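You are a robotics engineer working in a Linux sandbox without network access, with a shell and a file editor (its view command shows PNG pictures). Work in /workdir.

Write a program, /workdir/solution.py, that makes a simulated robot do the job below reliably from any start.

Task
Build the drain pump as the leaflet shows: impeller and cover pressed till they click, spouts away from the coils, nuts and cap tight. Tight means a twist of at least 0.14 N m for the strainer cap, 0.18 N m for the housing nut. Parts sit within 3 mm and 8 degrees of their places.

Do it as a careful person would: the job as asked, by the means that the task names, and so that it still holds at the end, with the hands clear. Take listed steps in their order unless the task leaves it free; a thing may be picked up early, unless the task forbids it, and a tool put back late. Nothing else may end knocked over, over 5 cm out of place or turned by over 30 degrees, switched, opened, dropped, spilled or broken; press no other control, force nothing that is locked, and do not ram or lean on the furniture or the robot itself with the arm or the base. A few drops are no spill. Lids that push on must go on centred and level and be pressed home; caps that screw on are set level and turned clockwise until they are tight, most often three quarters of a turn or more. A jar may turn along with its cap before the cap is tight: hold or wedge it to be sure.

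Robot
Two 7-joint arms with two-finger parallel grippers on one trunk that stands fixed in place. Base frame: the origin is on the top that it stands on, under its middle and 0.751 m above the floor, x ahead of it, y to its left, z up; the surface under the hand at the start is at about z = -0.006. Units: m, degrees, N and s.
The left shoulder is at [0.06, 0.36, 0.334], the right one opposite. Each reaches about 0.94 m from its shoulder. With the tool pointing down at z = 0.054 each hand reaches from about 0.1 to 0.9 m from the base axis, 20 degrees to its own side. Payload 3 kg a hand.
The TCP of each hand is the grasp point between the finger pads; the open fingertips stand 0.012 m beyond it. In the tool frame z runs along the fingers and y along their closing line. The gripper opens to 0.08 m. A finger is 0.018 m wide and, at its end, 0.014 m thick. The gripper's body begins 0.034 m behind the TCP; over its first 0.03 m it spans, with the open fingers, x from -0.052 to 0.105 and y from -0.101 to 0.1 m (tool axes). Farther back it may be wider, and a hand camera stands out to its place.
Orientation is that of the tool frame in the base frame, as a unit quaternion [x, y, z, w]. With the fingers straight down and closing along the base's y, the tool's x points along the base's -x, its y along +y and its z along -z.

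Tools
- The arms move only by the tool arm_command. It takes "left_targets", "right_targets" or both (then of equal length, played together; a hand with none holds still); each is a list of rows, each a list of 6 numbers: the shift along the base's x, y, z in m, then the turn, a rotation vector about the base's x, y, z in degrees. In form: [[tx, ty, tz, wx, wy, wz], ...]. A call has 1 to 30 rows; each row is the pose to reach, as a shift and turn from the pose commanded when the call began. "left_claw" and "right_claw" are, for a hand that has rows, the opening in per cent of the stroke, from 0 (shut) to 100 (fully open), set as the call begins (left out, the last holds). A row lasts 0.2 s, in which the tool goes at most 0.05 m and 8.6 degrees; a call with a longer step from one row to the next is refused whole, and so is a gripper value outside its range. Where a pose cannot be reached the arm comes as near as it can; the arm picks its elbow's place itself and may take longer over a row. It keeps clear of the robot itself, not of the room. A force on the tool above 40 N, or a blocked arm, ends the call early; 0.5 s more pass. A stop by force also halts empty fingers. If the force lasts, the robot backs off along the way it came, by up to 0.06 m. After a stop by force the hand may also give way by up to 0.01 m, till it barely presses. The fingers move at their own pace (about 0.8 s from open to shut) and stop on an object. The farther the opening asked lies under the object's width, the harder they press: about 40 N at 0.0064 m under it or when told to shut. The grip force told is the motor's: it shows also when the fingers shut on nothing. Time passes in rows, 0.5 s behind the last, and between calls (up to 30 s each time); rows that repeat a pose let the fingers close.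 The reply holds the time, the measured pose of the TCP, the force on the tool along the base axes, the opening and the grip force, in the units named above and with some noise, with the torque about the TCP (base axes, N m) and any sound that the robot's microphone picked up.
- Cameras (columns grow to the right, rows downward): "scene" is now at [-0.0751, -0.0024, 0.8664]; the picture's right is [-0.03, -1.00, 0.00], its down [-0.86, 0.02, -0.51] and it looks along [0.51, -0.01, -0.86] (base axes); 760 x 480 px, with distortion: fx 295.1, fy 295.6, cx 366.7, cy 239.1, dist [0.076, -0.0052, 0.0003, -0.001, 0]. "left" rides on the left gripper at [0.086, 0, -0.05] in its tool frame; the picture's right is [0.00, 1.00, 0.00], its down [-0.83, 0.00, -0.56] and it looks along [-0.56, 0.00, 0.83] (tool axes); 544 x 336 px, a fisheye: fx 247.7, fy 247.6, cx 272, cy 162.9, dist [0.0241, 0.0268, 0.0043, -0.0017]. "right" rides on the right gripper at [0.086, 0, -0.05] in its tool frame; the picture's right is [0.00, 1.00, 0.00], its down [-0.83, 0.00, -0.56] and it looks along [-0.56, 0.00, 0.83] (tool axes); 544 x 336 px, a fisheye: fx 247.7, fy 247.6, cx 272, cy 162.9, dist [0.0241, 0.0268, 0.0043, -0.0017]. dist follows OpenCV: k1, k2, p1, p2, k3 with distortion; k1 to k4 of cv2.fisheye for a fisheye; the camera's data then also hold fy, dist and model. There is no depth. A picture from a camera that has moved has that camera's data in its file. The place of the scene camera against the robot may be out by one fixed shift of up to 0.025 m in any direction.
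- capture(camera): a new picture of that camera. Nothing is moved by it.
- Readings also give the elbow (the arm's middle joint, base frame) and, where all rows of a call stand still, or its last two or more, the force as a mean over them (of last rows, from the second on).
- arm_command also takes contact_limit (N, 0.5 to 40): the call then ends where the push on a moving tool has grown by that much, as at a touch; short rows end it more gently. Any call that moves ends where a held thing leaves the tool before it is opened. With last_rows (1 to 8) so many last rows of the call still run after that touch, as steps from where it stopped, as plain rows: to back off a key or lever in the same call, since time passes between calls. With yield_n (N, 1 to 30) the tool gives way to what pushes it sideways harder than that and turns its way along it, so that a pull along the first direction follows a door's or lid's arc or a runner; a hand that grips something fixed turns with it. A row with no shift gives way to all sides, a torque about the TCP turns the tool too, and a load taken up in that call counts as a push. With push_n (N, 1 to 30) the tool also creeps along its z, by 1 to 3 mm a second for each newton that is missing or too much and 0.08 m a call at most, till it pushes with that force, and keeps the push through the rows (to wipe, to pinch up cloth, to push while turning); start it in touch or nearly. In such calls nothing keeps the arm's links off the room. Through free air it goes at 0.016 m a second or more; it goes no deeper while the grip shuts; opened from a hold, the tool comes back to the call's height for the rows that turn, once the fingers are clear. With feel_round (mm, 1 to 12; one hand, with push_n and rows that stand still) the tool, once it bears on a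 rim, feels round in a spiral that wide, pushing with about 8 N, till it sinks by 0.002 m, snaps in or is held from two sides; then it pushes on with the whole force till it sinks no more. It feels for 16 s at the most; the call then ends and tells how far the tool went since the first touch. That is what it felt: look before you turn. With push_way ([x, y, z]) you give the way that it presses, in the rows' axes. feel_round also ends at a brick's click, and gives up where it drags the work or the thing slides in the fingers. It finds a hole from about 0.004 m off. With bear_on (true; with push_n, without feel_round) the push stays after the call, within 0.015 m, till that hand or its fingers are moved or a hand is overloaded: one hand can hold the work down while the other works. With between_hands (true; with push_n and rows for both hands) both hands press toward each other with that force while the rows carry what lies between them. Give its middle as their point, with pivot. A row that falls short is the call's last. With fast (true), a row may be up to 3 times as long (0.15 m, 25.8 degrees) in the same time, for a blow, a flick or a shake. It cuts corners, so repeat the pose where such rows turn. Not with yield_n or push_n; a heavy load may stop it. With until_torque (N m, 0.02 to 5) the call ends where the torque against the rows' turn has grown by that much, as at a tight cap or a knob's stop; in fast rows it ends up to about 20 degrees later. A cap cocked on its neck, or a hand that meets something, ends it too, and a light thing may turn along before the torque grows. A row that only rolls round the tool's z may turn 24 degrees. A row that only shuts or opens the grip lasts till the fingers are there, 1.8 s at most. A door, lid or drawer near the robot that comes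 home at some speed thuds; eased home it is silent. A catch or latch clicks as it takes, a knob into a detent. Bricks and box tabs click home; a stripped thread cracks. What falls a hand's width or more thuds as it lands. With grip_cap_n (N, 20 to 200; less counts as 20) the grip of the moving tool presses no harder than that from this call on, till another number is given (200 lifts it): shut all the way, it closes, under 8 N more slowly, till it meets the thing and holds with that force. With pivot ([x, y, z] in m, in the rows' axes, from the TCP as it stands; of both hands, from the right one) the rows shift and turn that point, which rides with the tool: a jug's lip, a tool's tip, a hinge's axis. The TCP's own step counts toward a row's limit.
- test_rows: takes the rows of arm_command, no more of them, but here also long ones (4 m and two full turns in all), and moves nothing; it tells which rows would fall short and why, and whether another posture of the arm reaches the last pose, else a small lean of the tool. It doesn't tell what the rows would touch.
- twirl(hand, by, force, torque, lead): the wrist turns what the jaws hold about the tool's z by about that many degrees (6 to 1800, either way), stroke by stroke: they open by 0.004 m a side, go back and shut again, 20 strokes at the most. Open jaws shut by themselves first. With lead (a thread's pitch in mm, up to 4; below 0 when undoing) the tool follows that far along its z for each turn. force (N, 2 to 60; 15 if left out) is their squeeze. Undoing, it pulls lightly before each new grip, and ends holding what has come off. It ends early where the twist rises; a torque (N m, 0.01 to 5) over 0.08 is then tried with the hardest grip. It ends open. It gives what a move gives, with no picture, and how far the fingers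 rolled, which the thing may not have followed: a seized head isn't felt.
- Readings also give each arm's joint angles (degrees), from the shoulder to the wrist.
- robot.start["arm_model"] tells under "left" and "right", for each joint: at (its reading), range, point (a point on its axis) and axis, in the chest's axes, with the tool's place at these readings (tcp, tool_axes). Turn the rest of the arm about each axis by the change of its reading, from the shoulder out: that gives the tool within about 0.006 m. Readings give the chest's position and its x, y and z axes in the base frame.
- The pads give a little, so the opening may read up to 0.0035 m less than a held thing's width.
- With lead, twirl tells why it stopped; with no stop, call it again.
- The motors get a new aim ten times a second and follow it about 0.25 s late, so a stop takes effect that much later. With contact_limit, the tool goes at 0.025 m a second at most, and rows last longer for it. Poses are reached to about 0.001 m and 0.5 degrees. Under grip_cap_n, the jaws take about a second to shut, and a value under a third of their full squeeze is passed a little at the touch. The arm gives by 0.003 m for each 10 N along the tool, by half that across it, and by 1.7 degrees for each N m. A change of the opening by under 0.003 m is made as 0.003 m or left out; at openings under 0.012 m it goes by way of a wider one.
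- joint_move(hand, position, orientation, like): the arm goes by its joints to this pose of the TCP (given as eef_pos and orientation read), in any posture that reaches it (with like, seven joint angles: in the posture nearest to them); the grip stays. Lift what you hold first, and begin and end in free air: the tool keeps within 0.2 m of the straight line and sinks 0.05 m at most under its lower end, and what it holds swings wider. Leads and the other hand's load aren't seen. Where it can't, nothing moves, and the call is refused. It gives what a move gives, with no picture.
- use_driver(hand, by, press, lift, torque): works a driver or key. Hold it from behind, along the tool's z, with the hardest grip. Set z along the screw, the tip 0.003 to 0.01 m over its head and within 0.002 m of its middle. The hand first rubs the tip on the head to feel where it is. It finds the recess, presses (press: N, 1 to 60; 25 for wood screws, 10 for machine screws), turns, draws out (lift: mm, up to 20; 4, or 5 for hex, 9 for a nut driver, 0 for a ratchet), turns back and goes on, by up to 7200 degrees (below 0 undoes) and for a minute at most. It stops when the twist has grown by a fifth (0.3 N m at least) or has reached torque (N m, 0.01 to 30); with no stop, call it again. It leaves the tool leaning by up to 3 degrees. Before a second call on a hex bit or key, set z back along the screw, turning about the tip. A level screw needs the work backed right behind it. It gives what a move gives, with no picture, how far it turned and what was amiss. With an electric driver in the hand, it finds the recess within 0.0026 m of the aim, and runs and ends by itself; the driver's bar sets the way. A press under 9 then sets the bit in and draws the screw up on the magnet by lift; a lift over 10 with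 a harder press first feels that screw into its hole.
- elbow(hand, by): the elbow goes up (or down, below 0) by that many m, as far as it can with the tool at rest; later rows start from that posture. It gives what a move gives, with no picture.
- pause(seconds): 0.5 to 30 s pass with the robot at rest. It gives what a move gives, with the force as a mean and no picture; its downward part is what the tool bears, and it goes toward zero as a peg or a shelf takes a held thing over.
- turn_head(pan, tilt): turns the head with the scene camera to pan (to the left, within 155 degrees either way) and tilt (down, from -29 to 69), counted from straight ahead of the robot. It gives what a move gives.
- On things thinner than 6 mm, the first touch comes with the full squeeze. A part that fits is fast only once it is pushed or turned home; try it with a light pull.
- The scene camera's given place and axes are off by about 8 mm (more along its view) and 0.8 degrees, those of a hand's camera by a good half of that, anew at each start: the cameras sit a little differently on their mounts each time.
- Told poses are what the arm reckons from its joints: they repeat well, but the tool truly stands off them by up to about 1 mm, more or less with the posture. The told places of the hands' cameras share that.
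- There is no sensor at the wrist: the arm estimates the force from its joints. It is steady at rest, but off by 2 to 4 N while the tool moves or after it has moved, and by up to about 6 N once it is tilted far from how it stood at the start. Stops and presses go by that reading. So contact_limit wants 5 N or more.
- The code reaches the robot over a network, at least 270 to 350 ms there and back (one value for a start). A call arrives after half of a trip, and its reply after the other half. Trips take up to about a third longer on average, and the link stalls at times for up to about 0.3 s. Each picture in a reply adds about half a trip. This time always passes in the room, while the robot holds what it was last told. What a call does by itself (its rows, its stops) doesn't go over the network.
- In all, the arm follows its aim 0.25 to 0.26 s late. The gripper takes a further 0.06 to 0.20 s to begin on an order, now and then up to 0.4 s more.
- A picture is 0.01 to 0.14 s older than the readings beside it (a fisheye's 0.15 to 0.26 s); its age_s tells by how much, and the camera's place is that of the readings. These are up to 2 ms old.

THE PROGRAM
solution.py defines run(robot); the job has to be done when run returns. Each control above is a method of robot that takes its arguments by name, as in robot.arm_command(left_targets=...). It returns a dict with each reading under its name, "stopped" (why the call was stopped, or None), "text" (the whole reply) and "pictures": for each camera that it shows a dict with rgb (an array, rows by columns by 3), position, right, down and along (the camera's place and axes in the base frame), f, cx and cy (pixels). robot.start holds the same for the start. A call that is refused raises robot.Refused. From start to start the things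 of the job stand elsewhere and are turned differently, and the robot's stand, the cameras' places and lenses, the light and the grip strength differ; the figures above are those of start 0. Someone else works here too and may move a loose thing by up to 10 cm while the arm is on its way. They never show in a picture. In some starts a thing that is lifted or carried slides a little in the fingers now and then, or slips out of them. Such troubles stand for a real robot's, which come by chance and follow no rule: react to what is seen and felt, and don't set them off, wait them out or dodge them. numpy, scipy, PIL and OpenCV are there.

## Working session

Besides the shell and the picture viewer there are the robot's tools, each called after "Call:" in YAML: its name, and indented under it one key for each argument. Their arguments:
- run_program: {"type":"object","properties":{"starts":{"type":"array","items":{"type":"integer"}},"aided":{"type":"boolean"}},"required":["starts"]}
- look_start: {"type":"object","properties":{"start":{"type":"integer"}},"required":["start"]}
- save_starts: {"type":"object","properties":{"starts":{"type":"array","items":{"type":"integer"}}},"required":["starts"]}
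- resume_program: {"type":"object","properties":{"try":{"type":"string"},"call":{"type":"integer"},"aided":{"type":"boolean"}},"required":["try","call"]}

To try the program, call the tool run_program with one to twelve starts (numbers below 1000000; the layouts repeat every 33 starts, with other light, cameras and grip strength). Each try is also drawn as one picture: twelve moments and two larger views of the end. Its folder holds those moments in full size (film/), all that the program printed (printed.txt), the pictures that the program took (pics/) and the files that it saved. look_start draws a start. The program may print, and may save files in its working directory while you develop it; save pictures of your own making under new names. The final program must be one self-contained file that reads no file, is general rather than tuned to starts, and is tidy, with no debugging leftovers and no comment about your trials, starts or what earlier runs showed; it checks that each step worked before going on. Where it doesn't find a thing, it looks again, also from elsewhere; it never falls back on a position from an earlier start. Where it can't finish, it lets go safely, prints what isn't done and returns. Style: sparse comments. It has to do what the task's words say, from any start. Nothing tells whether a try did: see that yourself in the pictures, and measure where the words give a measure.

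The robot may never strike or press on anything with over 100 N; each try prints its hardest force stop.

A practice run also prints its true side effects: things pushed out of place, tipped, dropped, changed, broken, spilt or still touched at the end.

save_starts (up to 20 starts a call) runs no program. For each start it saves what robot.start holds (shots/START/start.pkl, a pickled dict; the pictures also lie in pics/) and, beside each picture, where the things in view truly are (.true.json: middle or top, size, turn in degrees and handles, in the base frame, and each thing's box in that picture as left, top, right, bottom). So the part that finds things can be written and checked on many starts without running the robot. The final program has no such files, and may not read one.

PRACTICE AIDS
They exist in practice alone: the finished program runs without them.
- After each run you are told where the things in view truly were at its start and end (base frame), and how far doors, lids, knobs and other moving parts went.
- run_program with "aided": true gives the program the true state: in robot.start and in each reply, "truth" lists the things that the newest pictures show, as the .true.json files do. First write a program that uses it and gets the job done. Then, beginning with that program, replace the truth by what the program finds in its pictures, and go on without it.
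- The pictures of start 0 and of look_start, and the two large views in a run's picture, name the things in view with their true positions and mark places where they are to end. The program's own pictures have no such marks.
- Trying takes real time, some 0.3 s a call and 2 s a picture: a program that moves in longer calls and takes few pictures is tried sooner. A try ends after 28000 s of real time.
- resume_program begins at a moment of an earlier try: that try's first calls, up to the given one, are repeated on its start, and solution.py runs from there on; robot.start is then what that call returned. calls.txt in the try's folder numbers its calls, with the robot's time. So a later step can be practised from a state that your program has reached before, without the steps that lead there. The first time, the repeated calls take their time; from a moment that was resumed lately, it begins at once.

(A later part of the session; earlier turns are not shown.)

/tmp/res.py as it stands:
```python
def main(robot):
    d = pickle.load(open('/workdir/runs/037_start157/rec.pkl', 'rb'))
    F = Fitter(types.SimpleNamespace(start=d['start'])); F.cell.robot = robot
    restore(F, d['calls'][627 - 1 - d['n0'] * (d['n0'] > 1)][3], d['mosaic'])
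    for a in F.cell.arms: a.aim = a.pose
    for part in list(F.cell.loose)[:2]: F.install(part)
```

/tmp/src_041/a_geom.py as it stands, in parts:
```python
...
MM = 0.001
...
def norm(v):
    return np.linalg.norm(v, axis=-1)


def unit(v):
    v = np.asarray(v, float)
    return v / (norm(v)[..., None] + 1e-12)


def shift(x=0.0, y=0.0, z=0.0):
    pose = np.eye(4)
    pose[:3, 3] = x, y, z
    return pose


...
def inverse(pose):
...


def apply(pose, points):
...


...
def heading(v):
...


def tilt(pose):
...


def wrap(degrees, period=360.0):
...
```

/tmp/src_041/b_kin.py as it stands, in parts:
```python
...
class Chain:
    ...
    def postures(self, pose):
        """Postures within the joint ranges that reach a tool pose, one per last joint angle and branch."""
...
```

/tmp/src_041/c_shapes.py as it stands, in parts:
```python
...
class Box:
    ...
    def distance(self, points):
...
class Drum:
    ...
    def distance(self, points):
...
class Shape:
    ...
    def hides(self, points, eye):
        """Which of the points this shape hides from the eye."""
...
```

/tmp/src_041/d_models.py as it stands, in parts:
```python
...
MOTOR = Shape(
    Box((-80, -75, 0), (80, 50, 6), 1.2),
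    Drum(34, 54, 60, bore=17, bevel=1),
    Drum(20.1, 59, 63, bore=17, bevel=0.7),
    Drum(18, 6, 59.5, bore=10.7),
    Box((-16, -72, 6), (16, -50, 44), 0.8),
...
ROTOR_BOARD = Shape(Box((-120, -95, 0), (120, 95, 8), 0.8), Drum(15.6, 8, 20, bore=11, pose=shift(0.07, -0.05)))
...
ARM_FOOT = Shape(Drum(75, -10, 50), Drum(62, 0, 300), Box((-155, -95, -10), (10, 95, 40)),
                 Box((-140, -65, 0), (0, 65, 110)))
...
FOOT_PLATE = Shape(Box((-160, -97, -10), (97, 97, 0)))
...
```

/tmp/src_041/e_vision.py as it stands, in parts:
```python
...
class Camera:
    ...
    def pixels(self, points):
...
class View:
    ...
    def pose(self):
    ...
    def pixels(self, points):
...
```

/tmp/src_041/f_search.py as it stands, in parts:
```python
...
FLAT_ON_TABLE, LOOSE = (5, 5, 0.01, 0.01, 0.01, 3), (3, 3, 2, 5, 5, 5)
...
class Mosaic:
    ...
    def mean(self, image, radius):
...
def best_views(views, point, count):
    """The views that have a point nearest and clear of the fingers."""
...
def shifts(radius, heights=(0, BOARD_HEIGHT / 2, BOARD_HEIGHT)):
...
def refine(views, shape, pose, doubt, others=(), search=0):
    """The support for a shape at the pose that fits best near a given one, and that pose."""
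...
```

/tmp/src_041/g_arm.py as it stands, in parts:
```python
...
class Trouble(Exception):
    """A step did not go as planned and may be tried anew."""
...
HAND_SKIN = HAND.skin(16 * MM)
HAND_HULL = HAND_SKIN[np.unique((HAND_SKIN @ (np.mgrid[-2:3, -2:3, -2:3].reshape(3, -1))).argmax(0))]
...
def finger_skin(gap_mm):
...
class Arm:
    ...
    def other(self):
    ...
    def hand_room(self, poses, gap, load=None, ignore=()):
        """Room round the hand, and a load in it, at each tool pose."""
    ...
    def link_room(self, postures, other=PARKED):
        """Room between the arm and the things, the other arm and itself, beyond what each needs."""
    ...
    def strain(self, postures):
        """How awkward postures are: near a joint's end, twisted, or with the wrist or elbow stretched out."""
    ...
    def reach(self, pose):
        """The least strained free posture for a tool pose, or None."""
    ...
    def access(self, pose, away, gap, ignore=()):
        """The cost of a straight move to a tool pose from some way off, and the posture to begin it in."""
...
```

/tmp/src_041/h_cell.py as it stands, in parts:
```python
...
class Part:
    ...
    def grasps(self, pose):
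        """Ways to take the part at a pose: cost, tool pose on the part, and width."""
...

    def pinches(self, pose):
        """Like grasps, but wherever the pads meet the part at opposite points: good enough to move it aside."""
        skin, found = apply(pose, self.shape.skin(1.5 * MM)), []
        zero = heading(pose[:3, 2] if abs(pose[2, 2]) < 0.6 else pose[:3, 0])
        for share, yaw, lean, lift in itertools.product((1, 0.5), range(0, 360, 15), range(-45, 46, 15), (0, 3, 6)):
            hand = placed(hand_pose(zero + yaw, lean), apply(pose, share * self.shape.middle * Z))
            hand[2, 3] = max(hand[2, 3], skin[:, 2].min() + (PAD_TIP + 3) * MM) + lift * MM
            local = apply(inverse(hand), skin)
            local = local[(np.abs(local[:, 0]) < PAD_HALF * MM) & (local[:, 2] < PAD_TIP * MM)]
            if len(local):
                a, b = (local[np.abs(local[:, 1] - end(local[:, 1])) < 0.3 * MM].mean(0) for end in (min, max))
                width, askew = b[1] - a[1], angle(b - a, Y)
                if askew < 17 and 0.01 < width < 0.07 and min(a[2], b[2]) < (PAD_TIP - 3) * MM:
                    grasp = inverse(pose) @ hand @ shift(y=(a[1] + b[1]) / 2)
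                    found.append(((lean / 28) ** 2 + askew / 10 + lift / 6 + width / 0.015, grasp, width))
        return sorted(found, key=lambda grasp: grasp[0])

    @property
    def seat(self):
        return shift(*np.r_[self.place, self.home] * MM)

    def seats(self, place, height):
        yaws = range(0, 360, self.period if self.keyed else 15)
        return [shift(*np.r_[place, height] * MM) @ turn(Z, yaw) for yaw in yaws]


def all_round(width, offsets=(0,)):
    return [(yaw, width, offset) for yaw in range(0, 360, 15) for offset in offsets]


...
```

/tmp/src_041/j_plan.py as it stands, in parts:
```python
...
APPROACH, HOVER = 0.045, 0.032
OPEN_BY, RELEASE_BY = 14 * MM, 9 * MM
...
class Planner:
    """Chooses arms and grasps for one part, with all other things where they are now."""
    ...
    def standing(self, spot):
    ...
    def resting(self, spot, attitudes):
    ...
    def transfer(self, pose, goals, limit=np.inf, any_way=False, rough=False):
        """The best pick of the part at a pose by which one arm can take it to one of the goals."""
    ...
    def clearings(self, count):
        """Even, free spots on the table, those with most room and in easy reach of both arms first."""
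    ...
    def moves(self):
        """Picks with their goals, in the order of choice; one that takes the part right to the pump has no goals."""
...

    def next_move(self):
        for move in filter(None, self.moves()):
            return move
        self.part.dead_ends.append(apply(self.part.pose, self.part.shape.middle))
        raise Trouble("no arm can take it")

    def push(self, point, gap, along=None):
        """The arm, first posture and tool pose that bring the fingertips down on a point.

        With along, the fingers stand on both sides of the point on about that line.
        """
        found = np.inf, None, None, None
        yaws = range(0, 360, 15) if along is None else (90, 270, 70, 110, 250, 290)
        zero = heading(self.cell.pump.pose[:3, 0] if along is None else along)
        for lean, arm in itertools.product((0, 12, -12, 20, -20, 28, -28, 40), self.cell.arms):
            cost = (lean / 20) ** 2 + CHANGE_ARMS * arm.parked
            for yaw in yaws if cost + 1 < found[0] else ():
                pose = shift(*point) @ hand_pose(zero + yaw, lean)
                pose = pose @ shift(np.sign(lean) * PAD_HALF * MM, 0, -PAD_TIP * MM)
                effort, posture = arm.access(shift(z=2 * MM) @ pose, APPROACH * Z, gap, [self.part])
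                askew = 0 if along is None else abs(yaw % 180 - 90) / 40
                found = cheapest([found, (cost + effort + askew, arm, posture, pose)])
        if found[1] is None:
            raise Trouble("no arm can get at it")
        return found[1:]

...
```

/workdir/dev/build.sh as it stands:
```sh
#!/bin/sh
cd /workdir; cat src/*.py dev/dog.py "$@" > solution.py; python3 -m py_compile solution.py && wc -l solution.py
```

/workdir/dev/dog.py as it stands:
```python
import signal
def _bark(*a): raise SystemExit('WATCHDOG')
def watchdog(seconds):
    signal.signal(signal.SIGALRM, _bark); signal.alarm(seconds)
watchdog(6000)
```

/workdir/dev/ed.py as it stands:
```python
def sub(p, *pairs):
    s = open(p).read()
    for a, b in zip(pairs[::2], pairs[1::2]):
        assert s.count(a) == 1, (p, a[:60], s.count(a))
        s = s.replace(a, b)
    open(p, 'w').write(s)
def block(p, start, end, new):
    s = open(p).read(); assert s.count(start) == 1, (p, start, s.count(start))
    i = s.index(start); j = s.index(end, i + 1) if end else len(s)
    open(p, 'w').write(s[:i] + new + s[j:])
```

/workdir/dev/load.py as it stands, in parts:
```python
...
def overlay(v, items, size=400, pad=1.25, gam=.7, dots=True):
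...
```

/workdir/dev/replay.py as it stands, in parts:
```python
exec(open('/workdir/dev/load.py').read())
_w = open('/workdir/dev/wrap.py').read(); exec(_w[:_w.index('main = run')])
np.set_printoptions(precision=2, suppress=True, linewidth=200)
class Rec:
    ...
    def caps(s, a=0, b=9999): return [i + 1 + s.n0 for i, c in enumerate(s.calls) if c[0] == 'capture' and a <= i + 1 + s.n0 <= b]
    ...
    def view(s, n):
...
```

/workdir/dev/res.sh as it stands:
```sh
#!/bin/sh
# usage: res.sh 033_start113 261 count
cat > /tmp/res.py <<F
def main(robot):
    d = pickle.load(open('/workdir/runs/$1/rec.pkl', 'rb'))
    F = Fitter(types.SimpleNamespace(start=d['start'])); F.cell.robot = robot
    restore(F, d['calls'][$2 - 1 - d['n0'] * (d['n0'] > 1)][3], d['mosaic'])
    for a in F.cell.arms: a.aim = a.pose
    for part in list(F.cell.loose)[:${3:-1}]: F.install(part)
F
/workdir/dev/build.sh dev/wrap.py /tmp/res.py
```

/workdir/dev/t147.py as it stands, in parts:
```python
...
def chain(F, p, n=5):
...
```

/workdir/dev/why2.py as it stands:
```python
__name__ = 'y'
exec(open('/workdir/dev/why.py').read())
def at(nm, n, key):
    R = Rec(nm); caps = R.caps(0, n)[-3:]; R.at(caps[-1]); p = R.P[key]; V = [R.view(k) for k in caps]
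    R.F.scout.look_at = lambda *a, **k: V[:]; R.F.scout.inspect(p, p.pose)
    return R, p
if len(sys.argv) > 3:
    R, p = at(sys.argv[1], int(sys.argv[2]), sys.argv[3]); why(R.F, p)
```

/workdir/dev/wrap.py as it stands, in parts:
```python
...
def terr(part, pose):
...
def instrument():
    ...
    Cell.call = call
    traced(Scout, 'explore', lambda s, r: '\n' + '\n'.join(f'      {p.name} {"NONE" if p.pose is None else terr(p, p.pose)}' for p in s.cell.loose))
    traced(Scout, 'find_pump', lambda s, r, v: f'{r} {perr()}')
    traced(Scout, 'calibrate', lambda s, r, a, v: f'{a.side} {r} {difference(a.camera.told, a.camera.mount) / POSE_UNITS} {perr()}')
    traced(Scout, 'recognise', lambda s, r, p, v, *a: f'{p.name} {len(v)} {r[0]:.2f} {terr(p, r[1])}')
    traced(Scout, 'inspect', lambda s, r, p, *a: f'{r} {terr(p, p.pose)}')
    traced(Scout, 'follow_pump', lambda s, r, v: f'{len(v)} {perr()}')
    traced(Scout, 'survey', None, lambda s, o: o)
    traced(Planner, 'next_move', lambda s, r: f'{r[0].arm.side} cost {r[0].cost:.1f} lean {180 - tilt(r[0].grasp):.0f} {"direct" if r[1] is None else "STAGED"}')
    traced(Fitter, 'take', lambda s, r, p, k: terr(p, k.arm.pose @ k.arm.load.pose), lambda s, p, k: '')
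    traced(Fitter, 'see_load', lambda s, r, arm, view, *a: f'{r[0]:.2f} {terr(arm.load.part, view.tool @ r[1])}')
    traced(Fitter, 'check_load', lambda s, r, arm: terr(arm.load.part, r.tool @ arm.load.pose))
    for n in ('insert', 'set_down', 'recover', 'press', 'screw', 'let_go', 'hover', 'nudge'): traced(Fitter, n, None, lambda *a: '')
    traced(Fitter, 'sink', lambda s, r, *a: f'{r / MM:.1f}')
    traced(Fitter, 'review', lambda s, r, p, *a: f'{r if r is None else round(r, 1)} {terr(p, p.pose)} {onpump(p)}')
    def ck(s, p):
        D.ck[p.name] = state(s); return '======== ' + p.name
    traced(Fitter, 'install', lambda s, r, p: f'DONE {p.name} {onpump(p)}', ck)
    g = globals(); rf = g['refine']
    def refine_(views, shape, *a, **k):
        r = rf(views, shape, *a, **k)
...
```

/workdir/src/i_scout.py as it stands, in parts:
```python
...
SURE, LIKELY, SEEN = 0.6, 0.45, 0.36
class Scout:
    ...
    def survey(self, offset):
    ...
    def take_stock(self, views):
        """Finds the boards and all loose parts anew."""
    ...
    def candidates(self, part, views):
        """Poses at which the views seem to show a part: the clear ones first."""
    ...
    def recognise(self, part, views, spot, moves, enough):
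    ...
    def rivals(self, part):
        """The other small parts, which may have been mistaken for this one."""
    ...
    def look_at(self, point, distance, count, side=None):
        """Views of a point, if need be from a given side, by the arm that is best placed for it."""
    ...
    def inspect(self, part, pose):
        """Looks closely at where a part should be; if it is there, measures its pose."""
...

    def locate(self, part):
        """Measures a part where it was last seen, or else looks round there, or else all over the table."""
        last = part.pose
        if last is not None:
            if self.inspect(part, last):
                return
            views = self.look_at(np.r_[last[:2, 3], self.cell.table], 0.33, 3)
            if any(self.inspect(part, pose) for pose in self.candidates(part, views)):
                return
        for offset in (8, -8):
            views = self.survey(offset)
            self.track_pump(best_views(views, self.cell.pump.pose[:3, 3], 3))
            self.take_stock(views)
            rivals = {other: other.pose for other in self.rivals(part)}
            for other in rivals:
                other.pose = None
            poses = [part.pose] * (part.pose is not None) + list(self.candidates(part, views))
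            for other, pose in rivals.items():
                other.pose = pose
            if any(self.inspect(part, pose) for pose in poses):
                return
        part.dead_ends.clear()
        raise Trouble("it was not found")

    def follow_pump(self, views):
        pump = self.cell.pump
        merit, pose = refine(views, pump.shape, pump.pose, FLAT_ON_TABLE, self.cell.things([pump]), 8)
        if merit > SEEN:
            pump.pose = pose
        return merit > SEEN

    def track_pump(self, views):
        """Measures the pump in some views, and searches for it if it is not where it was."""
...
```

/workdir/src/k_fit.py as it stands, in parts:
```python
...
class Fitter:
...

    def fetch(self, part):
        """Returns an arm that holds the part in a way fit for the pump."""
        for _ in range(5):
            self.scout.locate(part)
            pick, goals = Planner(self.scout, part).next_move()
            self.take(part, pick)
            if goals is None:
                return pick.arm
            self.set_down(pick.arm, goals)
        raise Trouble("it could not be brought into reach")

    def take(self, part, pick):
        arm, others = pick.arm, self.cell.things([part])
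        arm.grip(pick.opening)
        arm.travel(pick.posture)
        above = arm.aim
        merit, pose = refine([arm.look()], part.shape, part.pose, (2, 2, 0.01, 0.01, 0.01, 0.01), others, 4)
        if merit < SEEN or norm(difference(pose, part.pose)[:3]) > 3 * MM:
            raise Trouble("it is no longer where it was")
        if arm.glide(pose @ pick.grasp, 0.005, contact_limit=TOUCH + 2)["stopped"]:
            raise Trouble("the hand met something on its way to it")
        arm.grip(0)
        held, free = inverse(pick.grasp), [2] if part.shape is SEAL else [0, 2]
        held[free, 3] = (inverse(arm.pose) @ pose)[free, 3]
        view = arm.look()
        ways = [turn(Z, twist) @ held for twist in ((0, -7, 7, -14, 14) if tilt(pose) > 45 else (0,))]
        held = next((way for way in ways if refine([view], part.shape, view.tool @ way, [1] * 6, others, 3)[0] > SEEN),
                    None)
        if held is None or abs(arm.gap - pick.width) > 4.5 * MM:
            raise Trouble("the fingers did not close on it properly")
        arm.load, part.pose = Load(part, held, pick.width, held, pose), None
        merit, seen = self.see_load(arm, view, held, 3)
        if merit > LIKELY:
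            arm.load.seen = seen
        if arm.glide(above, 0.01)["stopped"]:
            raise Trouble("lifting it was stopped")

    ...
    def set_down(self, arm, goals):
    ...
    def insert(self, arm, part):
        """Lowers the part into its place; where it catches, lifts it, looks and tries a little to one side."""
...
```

View /tmp/a.png

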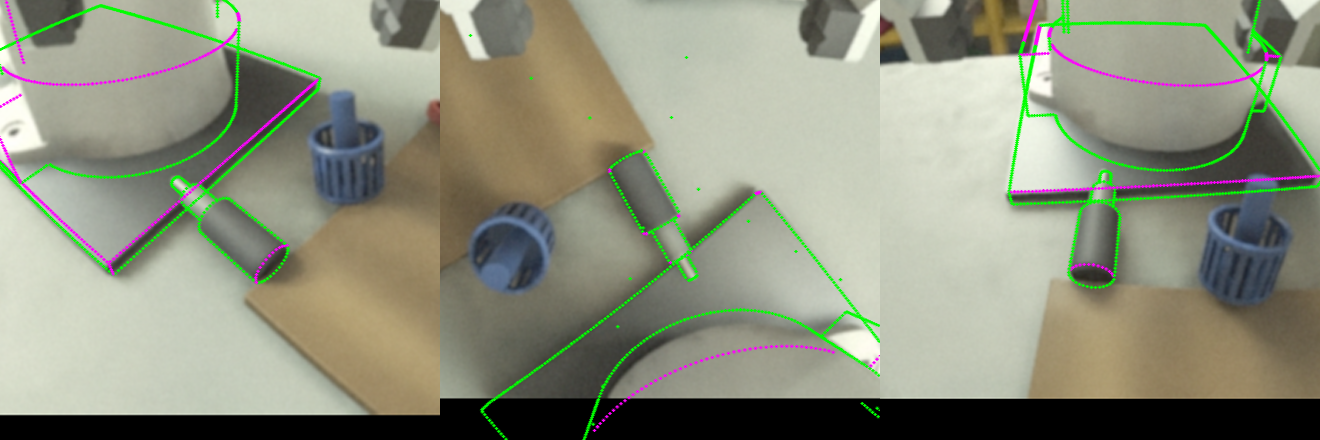

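```bash
cd /workdir && cat > /tmp/t2.py <<'E'
import sys
sys.argv=sys.argv[:1]; exec(open('/workdir/dev/why2.py').read()); R,p=at('041_176',163,'rotor')
c=R.c
def nm(t): return getattr(t,'name',None) or {id(FOOT_PLATE):'plate',id(ARM_FOOT):'foot',id(ROTOR_BOARD):'board'}.get(id(t.shape),'?')
def why3(p, G, play):
  for a in c.arms:
    W = collections.defaultdict(list)
    for cost,g,w in G:
        t=p.pose@g; lean=round(180-tilt(t))
        if apply(t, HAND_HULL)[:, 2].min() < c.table + 3 * MM: r = 'table'
        elif a.hand_room(t, w + play)[0] < .8 * MM:
            pts=apply(t,np.r_[HAND_SKIN, finger_skin(round((w+play)/MM))])
            gs={nm(x): x.shape.distance(apply(inverse(x.pose),pts)).min() for x in (*c.body,*c.boards,*c.loose) if x.pose is not None}; gs['tbl']=pts[:,2].min()-c.table
            r='hand:'+min(gs,key=gs.get)
        elif not len(a.chain.postures(t)): r = 'ik'
        elif a.strain(a.chain.postures(t)).min() > 8: r = 'strain'
        elif a.reach(t) is None: r = 'link'
        elif all(a.access(t, APPROACH * way, w + play)[1] is None for way in (Z, unit(Z - t[:3, 2]))): r = 'path'
        else: r = 'OK'
        W[r].append((lean, round(g[2,3]/MM), round((t[2,3]-c.table)/MM)))
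    print('  ', a.side, {k: len(v) for k, v in W.items()}, sorted(set(W['OK'])))
why3(p,p.grasps(p.pose),OPEN_BY); G=p.pinches(p.pose); print(len(G), sorted({(round(180-tilt(p.pose@g)), round(g[2,3]/MM), round(((p.pose@g)[2,3]-c.table)/MM)) for _,g,_ in G})); why3(p,G,RELEASE_BY)
p.pose=shift(z=1.5*MM)@p.pose
why3(p,p.grasps(p.pose),OPEN_BY); G=p.pinches(p.pose); why3(p,G,RELEASE_BY)
E
python3 /tmp/t2.py
```

```text
   left {'table': 119, 'hand:tbl': 192, 'hand:board': 1, 'hand:strainer': 18} []
   right {'table': 119, 'hand:tbl': 192, 'hand:board': 1, 'hand:strainer': 18} []
434 [(0, 16, 13), (0, 16, 16), (0, 19, 16), (0, 20, 13), (0, 27, 16), (0, 28, 13), (0, 28, 16), (0, 29, 13), (0, 29, 16), (0, 32, 13), (0, 32, 16), (0, 33, 13), (0, 33, 16), (0, 33, 19), (15, 16, 13), (15, 16, 16), (15, 17, 16), (15, 17, 19), (15, 18, 16), (15, 18, 19), (15, 19, 13), (15, 21, 13), (15, 22, 16), (15, 26, 16), (15, 26, 19), (15, 27, 13), (15, 27, 16), (15, 28, 13), (15, 28, 16), (15, 31, 13), (15, 31, 16), (15, 32, 13), (15, 32, 16), (15, 33, 13), (15, 33, 16), (15, 33, 19), (30, 16, 13), (30, 16, 16), (30, 17, 16), (30, 17, 19), (30, 18, 16), (30, 19, 13), (30, 20, 19), (30, 21, 19), (30, 22, 16), (30, 23, 13), (30, 23, 16), (30, 26, 16), (30, 26, 19), (30, 27, 13), (30, 27, 19), (30, 28, 13), (30, 28, 16), (30, 29, 19), (30, 31, 13), (30, 31, 16), (30, 32, 13), (30, 32, 16), (30, 33, 13), (30, 33, 16), (30, 33, 19), (45, 16, 13), (45, 16, 16), (45, 16, 19), (45, 17, 16), (45, 17, 19), (45, 19, 16), (45, 19, 19), (45, 21, 13), (45, 21, 16), (45, 23, 13), (45, 25, 19), (45, 26, 16), (45, 26, 19), (45, 27, 16), (45, 27, 19), (45, 28, 13), (45, 29, 16), (45, 31, 13), (45, 31, 16), (45, 32, 13), (45, 32, 16), (45, 32, 19), (45, 33, 13), (45, 33, 16), (45, 33, 19)]
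   left {'hand:strainer': 60, 'hand:tbl': 17, 'hand:board': 282, 'strain': 2, 'table': 67, 'link': 3, 'hand:rotor': 3} []
   right {'hand:strainer': 60, 'hand:tbl': 17, 'hand:board': 282, 'link': 5, 'table': 67, 'hand:rotor': 3} []
   left {'table': 114, 'hand:tbl': 187, 'hand:board': 1, 'hand:strainer': 28} []
   right {'table': 114, 'hand:tbl': 187, 'hand:board': 1, 'hand:strainer': 28} []
   left {'hand:strainer': 64, 'hand:tbl': 14, 'hand:board': 279, 'strain': 3, 'table': 67, 'hand:rotor': 4, 'link': 3} []
   right {'hand:strainer': 64, 'hand:tbl': 14, 'hand:board': 279, 'link': 5, 'table': 67, 'hand:rotor': 4, 'OK': 1} [(30, 33, 21)]
```

```bash
cd /workdir && sed -i 's/^def nm(t):.*/def nm(t): return (getattr(t,"name",None) or {id(FOOT_PLATE):"plate",id(ARM_FOOT):"foot",id(ROTOR_BOARD):"board"}.get(id(t.shape),"?"))+"LR"[int(t.pose[1,3]<0)]/' /tmp/t2.py && head -21 /tmp/t2.py > dev/why3.py && cat > /tmp/t3.py <<'E'
exec(open('/workdir/dev/why3.py').read())
why3(p,p.grasps(p.pose),OPEN_BY); G=p.pinches(p.pose); why3(p,G,RELEASE_BY)
R.P['strainer'].pose=None
why3(p,p.grasps(p.pose),OPEN_BY); G=p.pinches(p.pose); why3(p,G,RELEASE_BY)
pl=Planner(R.F.scout,p); sp=pl.clearings(8); print(np.array(sp))
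for s in sp[:4]:
    g=pl.resting(s,[p.pose]); k=pl.transfer(p.pose,g,rough=True); print(k.cost, k.arm and k.arm.side, [round(pl.transfer(x.pose,pl.standing(s)).cost,1) for x in g])
E
tail -3 dev/why3.py | cut -c1-80; time python3 /tmp/t3.py
```

```text
        else: r = 'OK'
        W[r].append((lean, round(g[2,3]/MM), round((t[2,3]-c.table)/MM)))
    print('  ', a.side, {k: len(v) for k, v in W.items()}, sorted(set(W['OK'])))
   left {'table': 119, 'hand:tbl': 39, 'hand:boardL': 1, 'hand:footL': 150, 'hand:plateL': 19, 'hand:strainerL': 2} []
   right {'table': 119, 'hand:tbl': 39, 'hand:boardL': 1, 'hand:footL': 150, 'hand:plateL': 19, 'hand:strainerL': 2} []
   left {'hand:strainerL': 22, 'hand:footL': 297, 'hand:tbl': 4, 'hand:boardL': 19, 'strain': 2, 'hand:plateL': 20, 'table': 67, 'link': 3} []
   right {'hand:strainerL': 22, 'hand:footL': 297, 'hand:tbl': 4, 'hand:boardL': 19, 'link': 5, 'hand:plateL': 20, 'table': 67} []
   left {'table': 119, 'hand:tbl': 39, 'hand:boardL': 1, 'hand:footL': 150, 'hand:plateL': 21} []
   right {'table': 119, 'hand:tbl': 39, 'hand:boardL': 1, 'hand:footL': 150, 'hand:plateL': 21} []
   left {'strain': 10, 'hand:footL': 301, 'hand:tbl': 6, 'ik': 1, 'hand:boardL': 23, 'hand:plateL': 20, 'table': 67, 'link': 6} []
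   right {'link': 17, 'hand:footL': 301, 'hand:tbl': 6, 'hand:boardL': 23, 'hand:plateL': 20, 'table': 67} []
[[ 0.38 -0.09  0.  ]
 [ 0.42  0.   -0.01]
 [ 0.17  0.05 -0.01]
 [ 0.45  0.06 -0.01]
 [ 0.22  0.03 -0.01]
 [ 0.31 -0.09  0.  ]
 [ 0.28  0.   -0.01]
 [ 0.14 -0.01 -0.01]]
inf None [np.float64(6.8), inf, inf, inf, inf, np.float64(5.6), np.float64(5.0), np.float64(5.2)]
inf None [np.float64(12.6), np.float64(7.3), np.float64(7.0), np.float64(12.0), inf, np.float64(12.1), np.float64(11.2), inf]
inf None [inf, inf, inf, inf, np.float64(10.7), np.float64(7.6), np.float64(8.0), inf]
inf None [inf, inf, inf, inf, inf, inf, inf, inf]
real	1m3.484s
user	1m2.965s
sys	0m0.227s
```

```bash
cd /workdir && cat > /tmp/t3.py <<'E'
exec(open('/workdir/dev/why3.py').read())
import inspect, textwrap
src=open('/workdir/src/h_cell.py').read(); s=textwrap.dedent(src[src.index('    def pinches'):src.index('    @property\n    def seat')])
s=s.replace('(1, 0.5), range(0, 360, 15), range(-45, 46, 15), (0, 3, 6)','(1, 0.6, 0.3), range(0, 360, 15), range(-54, 55, 9), (0, 3, 6)')
exec(s); t=time.time(); G=pinches(p,p.pose); print(len(G), time.time()-t)
why3(p,G,RELEASE_BY)
for a in c.arms:
  for cost,g,w in G:
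    t=p.pose@g
    if apply(t, HAND_HULL)[:, 2].min() > c.table + 3 * MM and a.hand_room(t, w + RELEASE_BY, ignore=[R.P['strainer']])[0] > .8 * MM:
        Q=a.chain.postures(t)
        if len(Q):
            st=a.strain(Q); lr=a.link_room(Q); k=np.argmax(np.minimum(lr,.004)-st*.001)
            if lr[k]>-.002: print(a.side[0], round(180-tilt(t)), 'camup' if t[2,0]>0 else 'camdn', round(g[2,3]/MM), round((t[2,3]-c.table)/MM), 'yaw', round(heading(t[:3,1])), f'hand {a.hand_room(t, w + RELEASE_BY)[0]/MM:.1f} strain {st[k]:.1f} link {lr[k]/MM:.1f} cost {cost:.1f}')
E
time python3 /tmp/t3.py | awk 'NR<4 || NR%2==0' | head -70
```

```text
1246 0.3697648048400879
   left {'hand:footL': 713, 'hand:tbl': 19, 'hand:strainerL': 34, 'hand:boardL': 71, 'strain': 4, 'table': 359, 'link': 8, 'hand:plateL': 36, 'OK': 2} [(45, 10, 16), (45, 10, 19)]
   right {'hand:footL': 713, 'hand:tbl': 19, 'hand:strainerL': 34, 'hand:boardL': 71, 'link': 10, 'OK': 3, 'table': 359, 'hand:plateL': 36, 'path': 1} [(27, 10, 16), (45, 10, 16), (45, 10, 19)]
l 9 camdn 10 16 yaw -100 hand -3.1 strain 13.3 link -0.8 cost 2.0
l 18 camdn 20 16 yaw -100 hand -0.4 strain 11.3 link -1.3 cost 2.4
l 27 camdn 20 16 yaw -100 hand -2.0 strain 12.3 link 4.4 cost 2.9
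l 27 camdn 33 19 yaw -115 hand 2.0 strain 16.5 link 0.7 cost 4.4
l 45 camup 10 19 yaw 80 hand 4.5 strain 0.7 link 4.9 cost 5.0
r 18 camdn 10 16 yaw -100 hand -0.4 strain 0.4 link 8.5 cost 2.4
r 27 camdn 10 16 yaw -100 hand 1.9 strain 0.4 link 18.6 cost 2.9
r 27 camdn 33 16 yaw -115 hand 0.2 strain 0.4 link 0.7 cost 4.2
r 45 camup 10 16 yaw 80 hand 1.8 strain 0.5 link 4.9 cost 4.5
real	0m15.127s
user	0m14.945s
sys	0m0.097s
```

```bash
cd /workdir && cat > /tmp/e2.py <<'E'
import sys; sys.path.insert(0, '/workdir/dev')
from ed import *
sub('/workdir/src/h_cell.py', '''        for share, yaw, lean, lift in itertools.product((1, 0.5), range(0, 360, 15), range(-45, 46, 15), (0, 3, 6)):
''', '''        shares = (1, 0.6, 0.3) if self.shape.middle[2] > 0.02 else (1, 0.5)
        for share, yaw, lean, lift in itertools.product(shares, range(0, 360, 15), range(-45, 46, 9), (0, 3, 6)):
''', '''def all_round(width''', '''@contextlib.contextmanager
def overlooking(parts):
    """Treats some parts for a while as if they were not there."""
    poses = [part.pose for part in parts]
    for part in parts:
        part.pose = None
    yield
    for part, pose in zip(parts, poses):
        part.pose = pose


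def all_round(width''')
block('/workdir/src/j_plan.py', '    def next_move(self', '    def push(self', '''    def next_move(self):
        return next(filter(None, self.moves()), None)

    def move_aside(self, point):
        """A pick and its goals that take the part well away from a point."""
        pose, spots = self.part.pose, [spot for spot in self.clearings(8) if norm(spot - point) > 0.2]
        for rough, spot in itertools.product((False, True), spots):
            goals = self.resting(spot, [pose]) if rough else self.standing(spot)
            pick = self.transfer(pose, goals, rough=rough)
            if pick.arm:
                return pick, goals
        raise Trouble(f"the {self.part.name} is in the way")

''')
block('/workdir/src/k_fit.py', '    def fetch(self', '    def take(self', '''    def fetch(self, part):
        """Returns an arm that holds the part in a way fit for the pump."""
        for _ in range(6):
            self.scout.locate(part)
            move = Planner(self.scout, part).next_move()
            if move is None:
                self.make_room(part)
                continue
            pick, goals = move
            self.take(part, pick)
            if goals is None:
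                return pick.arm
            self.set_down(pick.arm, goals)
        raise Trouble("it could not be brought into reach")

    def make_room(self, part):
        """Moves the part's nearest neighbour aside, if it is the neighbours that keep the hands off it."""
        middle = apply(part.pose, part.shape.middle)
        gaps = {other: norm(other.pose[:3, 3] - middle) for other in self.cell.loose if other.pose is not None}
        near = [other for other in sorted(gaps, key=gaps.get) if other is not part and gaps[other] < 0.15]
        with overlooking(near):
            hemmed_in = near and Planner(self.scout, part).next_move()
        if not hemmed_in:
            part.dead_ends.append(middle)
            raise Trouble("no arm can take it")
        if self.scout.inspect(near[0], near[0].pose):
            pick, goals = Planner(self.scout, near[0]).move_aside(middle)
            self.take(near[0], pick)
            self.set_down(pick.arm, goals)

''')
block('/workdir/src/i_scout.py', '    def locate(self', '    def follow_pump(self', '''    def locate(self, part):
        if not any(self.inspect(part, pose) for pose in self.whereabouts(part)):
            part.dead_ends.clear()
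            raise Trouble("it was not found")

    def whereabouts(self, part):
        """Poses worth a close look: where a part was last seen, then round there, all over the table, on the pump."""
        last = part.pose
        if last is not None:
            yield last
            yield from self.candidates(part, self.look_at(np.r_[last[:2, 3], self.cell.table], 0.33, 3))
        for offset in (8, -8):
            views = self.survey(offset)
            self.track_pump(best_views(views, self.cell.pump.pose[:3, 3], 3))
            self.take_stock(views)
            with overlooking(self.rivals(part)):
                poses = [part.pose] * (part.pose is not None) + list(self.candidates(part, views))
            yield from poses
            yield from self.perches(part)

    def perches(self, part):
        """Poses at which a part seems to lie on the pump, as it may after a drop."""
        pump = self.cell.pump
        views, skin = self.look_at(apply(pump.pose, pump.shape.middle), 0.26, 4), pump.shape.skin(5 * MM)
        tops = skin[~pump.shape.hides(skin, 10 * Z)]
        tiles = np.unique(np.round(tops / (0.035, 0.035, 0.025)), axis=0, return_inverse=True)[1].ravel()
        spots = [apply(pump.pose, tops[tiles == k].mean(0)) for k in np.flatnonzero(np.bincount(tiles) > 15)]
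        found = [self.recognise(part, views, spot, shifts(0.02), SURE) for spot in spots]
        return [pose for merit, pose in sorted(found, key=lambda fit: -fit[0])[:2] if merit > LIKELY]

''')
sub('/workdir/dev/wrap.py', '''lambda s, r: f'{r[0].arm.side} cost''', '''lambda s, r: r and f'{r[0].arm.side} cost''', "'hover', 'nudge'):", "'hover', 'nudge', 'make_room'):")
E
python3 /tmp/e2.py; cat > /tmp/t4.py <<'E'
exec(open('/workdir/dev/replay.py').read())
R=Rec('041_177'); caps=R.caps(128,140); print(caps); R.at(caps[-1]); S=R.F.scout; V=[R.view(k) for k in caps]
m=apply(R.c.pump.pose,MOTOR.middle); print([(round(norm(v.pose[:3,3]-m),2), v.pixels(m).round()) for v in V], R.P['bearing'].pose)
S.look_at=lambda *a,**k: V[-3:]
rc=S.recognise; got=[]
def spy(*a,**k): got.append(rc(*a,**k)); return got[-1]
S.recognise=spy
for key in sys.argv[1:]:
    p=R.P[key]; got.clear(); t=time.time(); S.perches(p); print(key,len(got),round(time.time()-t))
    for mm,T in sorted(got,key=lambda g:-g[0])[:7]: print('  ',round(mm,2), (inverse(R.c.pump.pose)@T)[:3,3]/MM, terr(p,T))
E
python3 /tmp/t4.py bearing impeller seal nut cover
```

```text
[130, 132, 134, 136, 138, 140]
[(np.float64(0.12), array([306.,  84.])), (np.float64(0.16), array([324., 184.])), (np.float64(0.17), array([259., 202.])), (np.float64(0.33), array([265., 166.])), (np.float64(0.32), array([298., 158.])), (np.float64(0.29), array([248., 104.]))] None
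bearing 39 20
   0.82 [ 34.65 -52.39  40.46] err [-0.46 -0.19  0.43] tilt 1.4/0 yaw 0.0/-48.0
   0.81 [ 34.55 -52.29  40.36] err [-0.48 -0.26  0.33] tilt 0.8/0 yaw 0.4/-48.0
   0.79 [ 34.06 -52.1   40.09] err [-0.48 -0.4   0.04] tilt 3.5/0 yaw -0.0/-48.0
   0.65 [-17.67  27.11   3.6 ] err [-39.31 -86.93 -36.42] tilt 0.2/0 yaw 4.5/-48.0
   0.64 [ 9.43 25.97  9.81] err [-51.84 -64.08 -30.35] tilt 11.8/0 yaw 0.5/-48.0
   0.56 [-8.86 28.74  4.27] err [-46.5  -81.   -35.88] tilt 12.1/0 yaw -0.6/-48.0
   0.52 [ 0.27  0.21 61.59] err [-25.75 -57.28  21.54] tilt 4.9/0 yaw 6.0/-48.0
impeller 39 183
   0.67 [-14.82  27.32   5.62] err [-166.11 -307.11    5.59] tilt 3.1/0 yaw 49.7/126.0
   0.64 [18.23 29.55 32.82] err [-176.79 -281.54   23.96] tilt 89.0/0 yaw -33.4/126.0
   0.49 [ 33.41 -48.56  44.96] err [-128.35 -225.91   26.97] tilt 174.7/0 yaw -140.3/126.0
   0.47 [ 32.67 -48.29  43.8 ] err [-128.04 -226.48   25.79] tilt 176.2/0 yaw -138.7/126.0
   0.45 [-60.8   15.09  36.91] err [-123.3  -334.15   27.59] tilt 92.0/0 yaw -98.6/126.0
   0.45 [ 32.36 -48.06  43.7 ] err [-128.13 -227.2    25.71] tilt 174.1/0 yaw -149.5/126.0
   0.45 [-49.33   0.97  23.2 ] err [-127.06 -320.46    5.44] tilt 166.2/0 yaw -130.7/126.0
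seal 39 30
   0.65 [-2.47 13.55 32.19] err [ -21.15 -281.28   24.56] tilt 12.7/0 yaw 0.6/78.0
   0.39 [-92.9   63.07  13.35] err [ -15.96 -385.64    5.34] tilt 27.8/0 yaw -1.1/78.0
   0.39 [-15.03 -43.41  37.49] err [  33.06 -261.54   29.9 ] tilt 10.3/0 yaw 10.5/78.0
   0.38 [ 32.16 -49.77  29.42] err [  13.37 -218.26   21.79] tilt 11.7/0 yaw 0.3/78.0
   0.38 [ 32.18 -49.76  29.33] err [  13.36 -218.25   21.7 ] tilt 11.9/0 yaw 0.3/78.0
   0.37 [ 3.08 -9.15 63.11] err [  -5.82 -263.64   55.58] tilt 3.7/0 yaw -1.5/78.0
   0.36 [  2.43 -12.7   66.47] err [  -2.58 -262.42   58.95] tilt 2.0/0 yaw 0.0/78.0
nut 39 106
   0.65 [-12.79  18.72  16.92] err [ 71.5  176.09  -3.88] tilt 99.4/0 yaw 96.9/-160.0
   0.61 [10.93 26.16  5.24] err [ 57.25 201.67  -2.96] tilt 0.6/0 yaw -0.0/-160.0
   0.57 [-14.94  21.91   9.96] err [ 72.65 178.84   1.06] tilt 20.9/0 yaw 177.2/-160.0
   0.57 [-12.6   18.56  24.46] err [ 73.42 183.37  15.59] tilt 20.4/0 yaw 177.7/-160.0
   0.49 [-34.43   3.42  26.33] err [106.73 166.75   6.22] tilt 95.8/0 yaw 69.7/-160.0
   0.49 [  3.54 -70.06  64.5 ] err [132.92 241.74  46.27] tilt 85.8/0 yaw -77.3/-160.0
   0.48 [ 7.16 -5.63 58.71] err [ 85.75 215.66  50.51] tilt 1.1/0 yaw 0.0/-160.0
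cover 39 160
   0.57 [-63.97  38.92  -0.03] err [  54.47 -465.79   -4.17] tilt 9.9/25 yaw -54.3/86.0
   0.57 [  3.94 -57.71  46.24] err [  99.88 -357.44   42.19] tilt 4.5/25 yaw -58.3/86.0
   0.56 [  4.25 -57.75  46.16] err [  99.88 -357.38   42.12] tilt 3.8/25 yaw -58.3/86.0
   0.55 [ 43.94 -21.29  43.4 ] err [  47.54 -343.69   39.36] tilt 1.9/25 yaw 122.8/86.0
   0.54 [60.25 -6.09 54.99] err [  21.13 -342.16   48.63] tilt 42.0/25 yaw -57.3/86.0
   0.53 [  8.53 -57.94  58.01] err [ 101.91 -361.86   44.63] tilt 92.2/25 yaw 161.2/86.0
   0.52 [ 31.1  -19.12  46.67] err [  48.56 -347.84   33.6 ] tilt 90.2/25 yaw -150.7/86.0
```

```bash
cd /workdir && cat > /tmp/t5.py <<'E'
exec(open('/workdir/dev/replay.py').read())
R=Rec('041_177'); caps=R.caps(40,82); R.at(R.caps(0,95)[-1]); T=R.c.pump.pose
V=[R.view(k) for k in caps]; V=[v for v in V if norm(v.pose[:3,3]-T[:3,3])<.27]
V.sort(key=lambda v:-apply(inverse(T),v.pose[:3,3])[1]); print([apply(inverse(T),v.pose[:3,3]).round(2) for v in V[:3]])
cv2.imwrite('/tmp/a.png', np.hstack([overlay(V[0],[(MOTOR,T)],size=480,pad=1,gam=.5,dots=False),overlay(V[0],[(MOTOR,T)],size=480,pad=1,gam=.5),overlay(V[1],[(MOTOR,T)],size=480,pad=1,gam=.5,dots=False)])[...,::-1])
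E
python3 /tmp/t5.py
```

```text
[array([-0.03,  0.06,  0.23]), array([0.02, 0.06, 0.24]), array([-0.03,  0.05,  0.24])]
```

View /tmp/a.png

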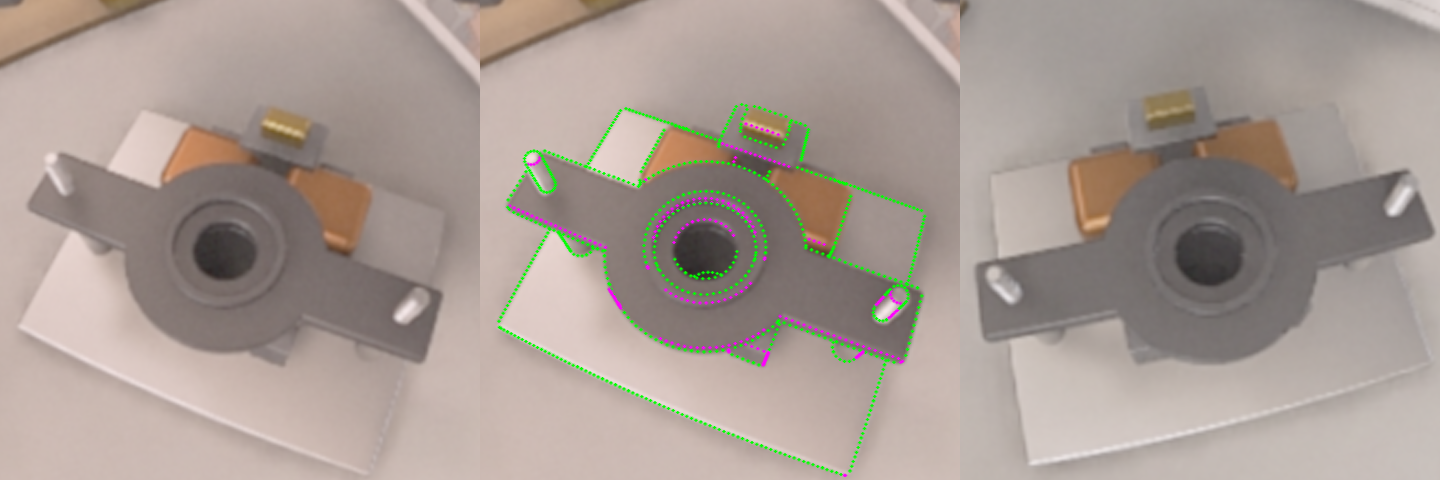

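```bash
cd /workdir && cat > /tmp/e3.py <<'E'
import sys; sys.path.insert(0, '/workdir/dev')
from ed import *
sub('/workdir/src/i_scout.py', '''            yield from poses
            yield from self.perches(part)
''', '''            yield from poses
        yield from self.perches(part)
''', '''        return [pose for merit, pose in sorted(found, key=lambda fit: -fit[0])[:2] if merit > LIKELY]
''', '''        whole = [refine(views, part.shape, pose, LOOSE) for merit, pose in found if merit > SURE]
        return [pose for merit, pose in sorted(whole, key=lambda fit: -fit[0])[:2] if merit > LIKELY]
''')
E
python3 /tmp/e3.py; sed -i 's/\[:7\]: print(.  .,round(mm,2),/[:5]: print("  ",round(mm,2), round(refine(V[-3:],p.shape,T,LOOSE)[0],2),/' /tmp/t4.py; (python3 /tmp/t4.py impeller > /tmp/r1.txt &) ; python3 /tmp/t4.py bearing seal nut rotor; sleep 5; cat /tmp/r1.txt
```

```text
[130, 132, 134, 136, 138, 140]
[(np.float64(0.12), array([306.,  84.])), (np.float64(0.16), array([324., 184.])), (np.float64(0.17), array([259., 202.])), (np.float64(0.33), array([265., 166.])), (np.float64(0.32), array([298., 158.])), (np.float64(0.29), array([248., 104.]))] None
bearing 39 22
   0.82 0.81 [ 34.65 -52.39  40.46] err [-0.46 -0.19  0.43] tilt 1.4/0 yaw 0.0/-48.0
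   0.81 0.81 [ 34.55 -52.29  40.36] err [-0.48 -0.26  0.33] tilt 0.8/0 yaw 0.4/-48.0
   0.79 0.82 [ 34.06 -52.1   40.09] err [-0.48 -0.4   0.04] tilt 3.5/0 yaw -0.0/-48.0
   0.65 0.29 [-17.67  27.11   3.6 ] err [-39.31 -86.93 -36.42] tilt 0.2/0 yaw 4.5/-48.0
   0.64 0.27 [ 9.43 25.97  9.81] err [-51.84 -64.08 -30.35] tilt 11.8/0 yaw 0.5/-48.0
seal 39 31
   0.65 0.33 [-2.47 13.55 32.19] err [ -21.15 -281.28   24.56] tilt 12.7/0 yaw 0.6/78.0
   0.39 0.42 [-92.9   63.07  13.35] err [ -15.96 -385.64    5.34] tilt 27.8/0 yaw -1.1/78.0
   0.39 0.35 [-15.03 -43.41  37.49] err [  33.06 -261.54   29.9 ] tilt 10.3/0 yaw 10.5/78.0
   0.38 0.4 [ 32.16 -49.77  29.42] err [  13.37 -218.26   21.79] tilt 11.7/0 yaw 0.3/78.0
   0.38 0.4 [ 32.18 -49.76  29.33] err [  13.36 -218.25   21.7 ] tilt 11.9/0 yaw 0.3/78.0
nut 39 114
   0.65 0.34 [-12.79  18.72  16.92] err [ 71.5  176.09  -3.88] tilt 99.4/0 yaw 96.9/-160.0
   0.61 0.3 [10.93 26.16  5.24] err [ 57.25 201.67  -2.96] tilt 0.6/0 yaw -0.0/-160.0
   0.57 0.3 [-14.94  21.91   9.96] err [ 72.65 178.84   1.06] tilt 20.9/0 yaw 177.2/-160.0
   0.57 0.35 [-12.6   18.56  24.46] err [ 73.42 183.37  15.59] tilt 20.4/0 yaw 177.7/-160.0
   0.49 0.33 [-34.43   3.42  26.33] err [106.73 166.75   6.22] tilt 95.8/0 yaw 69.7/-160.0
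rotor 39 136
   0.54 0.35 [-22.32  28.49  -4.6 ] err [-10.35 -32.42 -24.73] tilt 4.7/0 yaw 0.4/118.0
   0.49 0.29 [47.48 38.35  9.33] err [-40.55  -9.16 -44.74] tilt 91.8/0 yaw 54.2/118.0
   0.47 0.47 [ 3.55 -4.18 94.39] err [6.22 2.22 8.78] tilt 170.9/0 yaw -179.1/118.0
   0.43 0.45 [ 30.84 -54.19  85.69] err [20.5  59.01  1.11] tilt 162.9/0 yaw -179.3/118.0
   0.43 0.45 [ 30.97 -54.28  85.59] err [20.47 58.99  1.  ] tilt 163.0/0 yaw -179.8/118.0
[130, 132, 134, 136, 138, 140]
[(np.float64(0.12), array([306.,  84.])), (np.float64(0.16), array([324., 184.])), (np.float64(0.17), array([259., 202.])), (np.float64(0.33), array([265., 166.])), (np.float64(0.32), array([298., 158.])), (np.float64(0.29), array([248., 104.]))] None
impeller 39 171
   0.67 0.29 [-14.82  27.32   5.62] err [-166.11 -307.11    5.59] tilt 3.1/0 yaw 49.7/126.0
   0.64 0.3 [18.23 29.55 32.82] err [-176.79 -281.54   23.96] tilt 89.0/0 yaw -33.4/126.0
   0.49 0.52 [ 33.41 -48.56  44.96] err [-128.35 -225.91   26.97] tilt 174.7/0 yaw -140.3/126.0
   0.47 0.51 [ 32.67 -48.29  43.8 ] err [-128.04 -226.48   25.79] tilt 176.2/0 yaw -138.7/126.0
   0.45 0.32 [-60.8   15.09  36.91] err [-123.3  -334.15   27.59] tilt 92.0/0 yaw -98.6/126.0
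```

```bash
cd /workdir && dev/res.sh 041_start177 130 2
```

```text
2254 solution.py
```

Call:
resume_program:
  try: "runs/041_start177"
  call: 130
  aided: true

```text
start 177: the program ran to its end; ended at 755 s after 256 calls; force stops 0; side effects: none; picture: runs/042_start177/film.png
truly, at the start (base frame, m): pump motor middle [0.325, 0.014, 0.039], turned 123.0 degrees; magnet rotor middle [0.405, 0.41, 0.008], turned -1.0 degrees; brass bearing middle [0.368, 0.2, 0.013], turned -52.0 degrees; red pump seal middle [0.326, 0.279, 0.011], turned 78.0 degrees; pump housing middle [0.334, -0.31, 0.046], turned 166.0 degrees; blue strainer middle [0.234, 0.207, 0.032], turned 77.0 degrees; white impeller middle [0.465, 0.287, 0.008], turned 126.0 degrees; strainer cap middle [0.165, -0.145, 0.021], turned 36.0 degrees; housing nut middle [0.147, -0.244, 0.018], turned 163.0 degrees; housing nut middle [0.229, -0.199, 0.018], turned -160.0 degrees; yellow terminal cover middle [0.261, 0.4, 0.012], turned 86.0 degrees; pump leaflet middle [0.592, 0.005, 0.131], turned -97.0 degrees; rotor board middle [0.315, 0.288, 0.009], turned -97.0 degrees
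truly, at the end (base frame, m): pump motor middle [0.325, 0.014, 0.039], turned 123.0 degrees; red pump seal middle [0.326, 0.279, 0.011], turned 78.0 degrees; pump housing middle [0.334, -0.31, 0.046], turned 166.0 degrees; blue strainer middle [0.234, 0.207, 0.032], turned 77.0 degrees; white impeller middle [0.315, 0.008, 0.082], turned 63.0 degrees; strainer cap middle [0.165, -0.145, 0.021], turned 36.0 degrees; housing nut middle [0.147, -0.244, 0.018], turned 163.0 degrees; housing nut middle [0.229, -0.199, 0.018], turned -160.0 degrees; yellow terminal cover middle [0.261, 0.4, 0.012], turned 86.0 degrees; housing board middle [0.261, -0.221, 0.003], turned -108.0 degrees; pump leaflet middle [0.592, 0.005, 0.131], turned -97.0 degrees; rotor board middle [0.315, 0.288, 0.009], turned -97.0 degrees
```

```bash
cd /workdir && python3 dev/lg.py 042_177 0 999 | head -50; tail -1 runs/042_start177/log.txt; dev/build.sh dev/wrap.py
```

```text
130 install ======== bearing
136 inspect -> False
152 inspect -> False
152 survey 8
203 inspect -> False
214 inspect -> False
220 inspect -> False
227 inspect -> False
227 survey -8
273 inspect -> False
280 inspect -> False
288 inspect -> False
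295 inspect -> False
311 next_move -> right cost 2.6 lean 12 direct
327 sink -> -2.1
333 review -> -0.5 err [-0.74 0.2 -0.61] tilt 0.3/0 yaw 122.6/-90.0 TRUE on pump [0.12 0.54 60.] home 60 tilt 0 yaw 147.0
333 press
343 review -> -0.7 err [-0.55 -0.98 -0.76] tilt 0.2/0 yaw 122.6/-90.0 TRUE on pump [0.96 -0.01 60.] home 60 tilt 0 yaw 147.0
343 install -> DONE bearing TRUE on pump [0.96 -0.01 60.] home 60 tilt 0 yaw 147.0
343 install ======== impeller
354 next_move -> left cost 1.6 lean 6 direct
368 sink -> -0.2
374 review -> 1.2 err [-0.14 0.11 0.07] tilt 0.2/0 yaw 122.4/62.0 TRUE on pump [0.96 -0.01 75.] home 74 tilt 0 yaw -61.0
374 press
380  l 26 [0 0 -20 0 -0 0.] {cl: 22} at [0.1 -0.1 103.8] F [0.3 0.3 0.7] Tz 0.0 gap 0.0 30.5 TOUCH15 heard: snap
386 review -> -0.2 err [-0.84 -0.17 -0.45] tilt 0.6/0 yaw 122.5/63.0 TRUE on pump [0.41 -0.85 74.] home 74 tilt 0 yaw -60.0
386 install -> DONE impeller TRUE on pump [0.41 -0.85 74.] home 74 tilt 0 yaw -60.0
386 END 694
 386    754s  END 694
2248 solution.py
```

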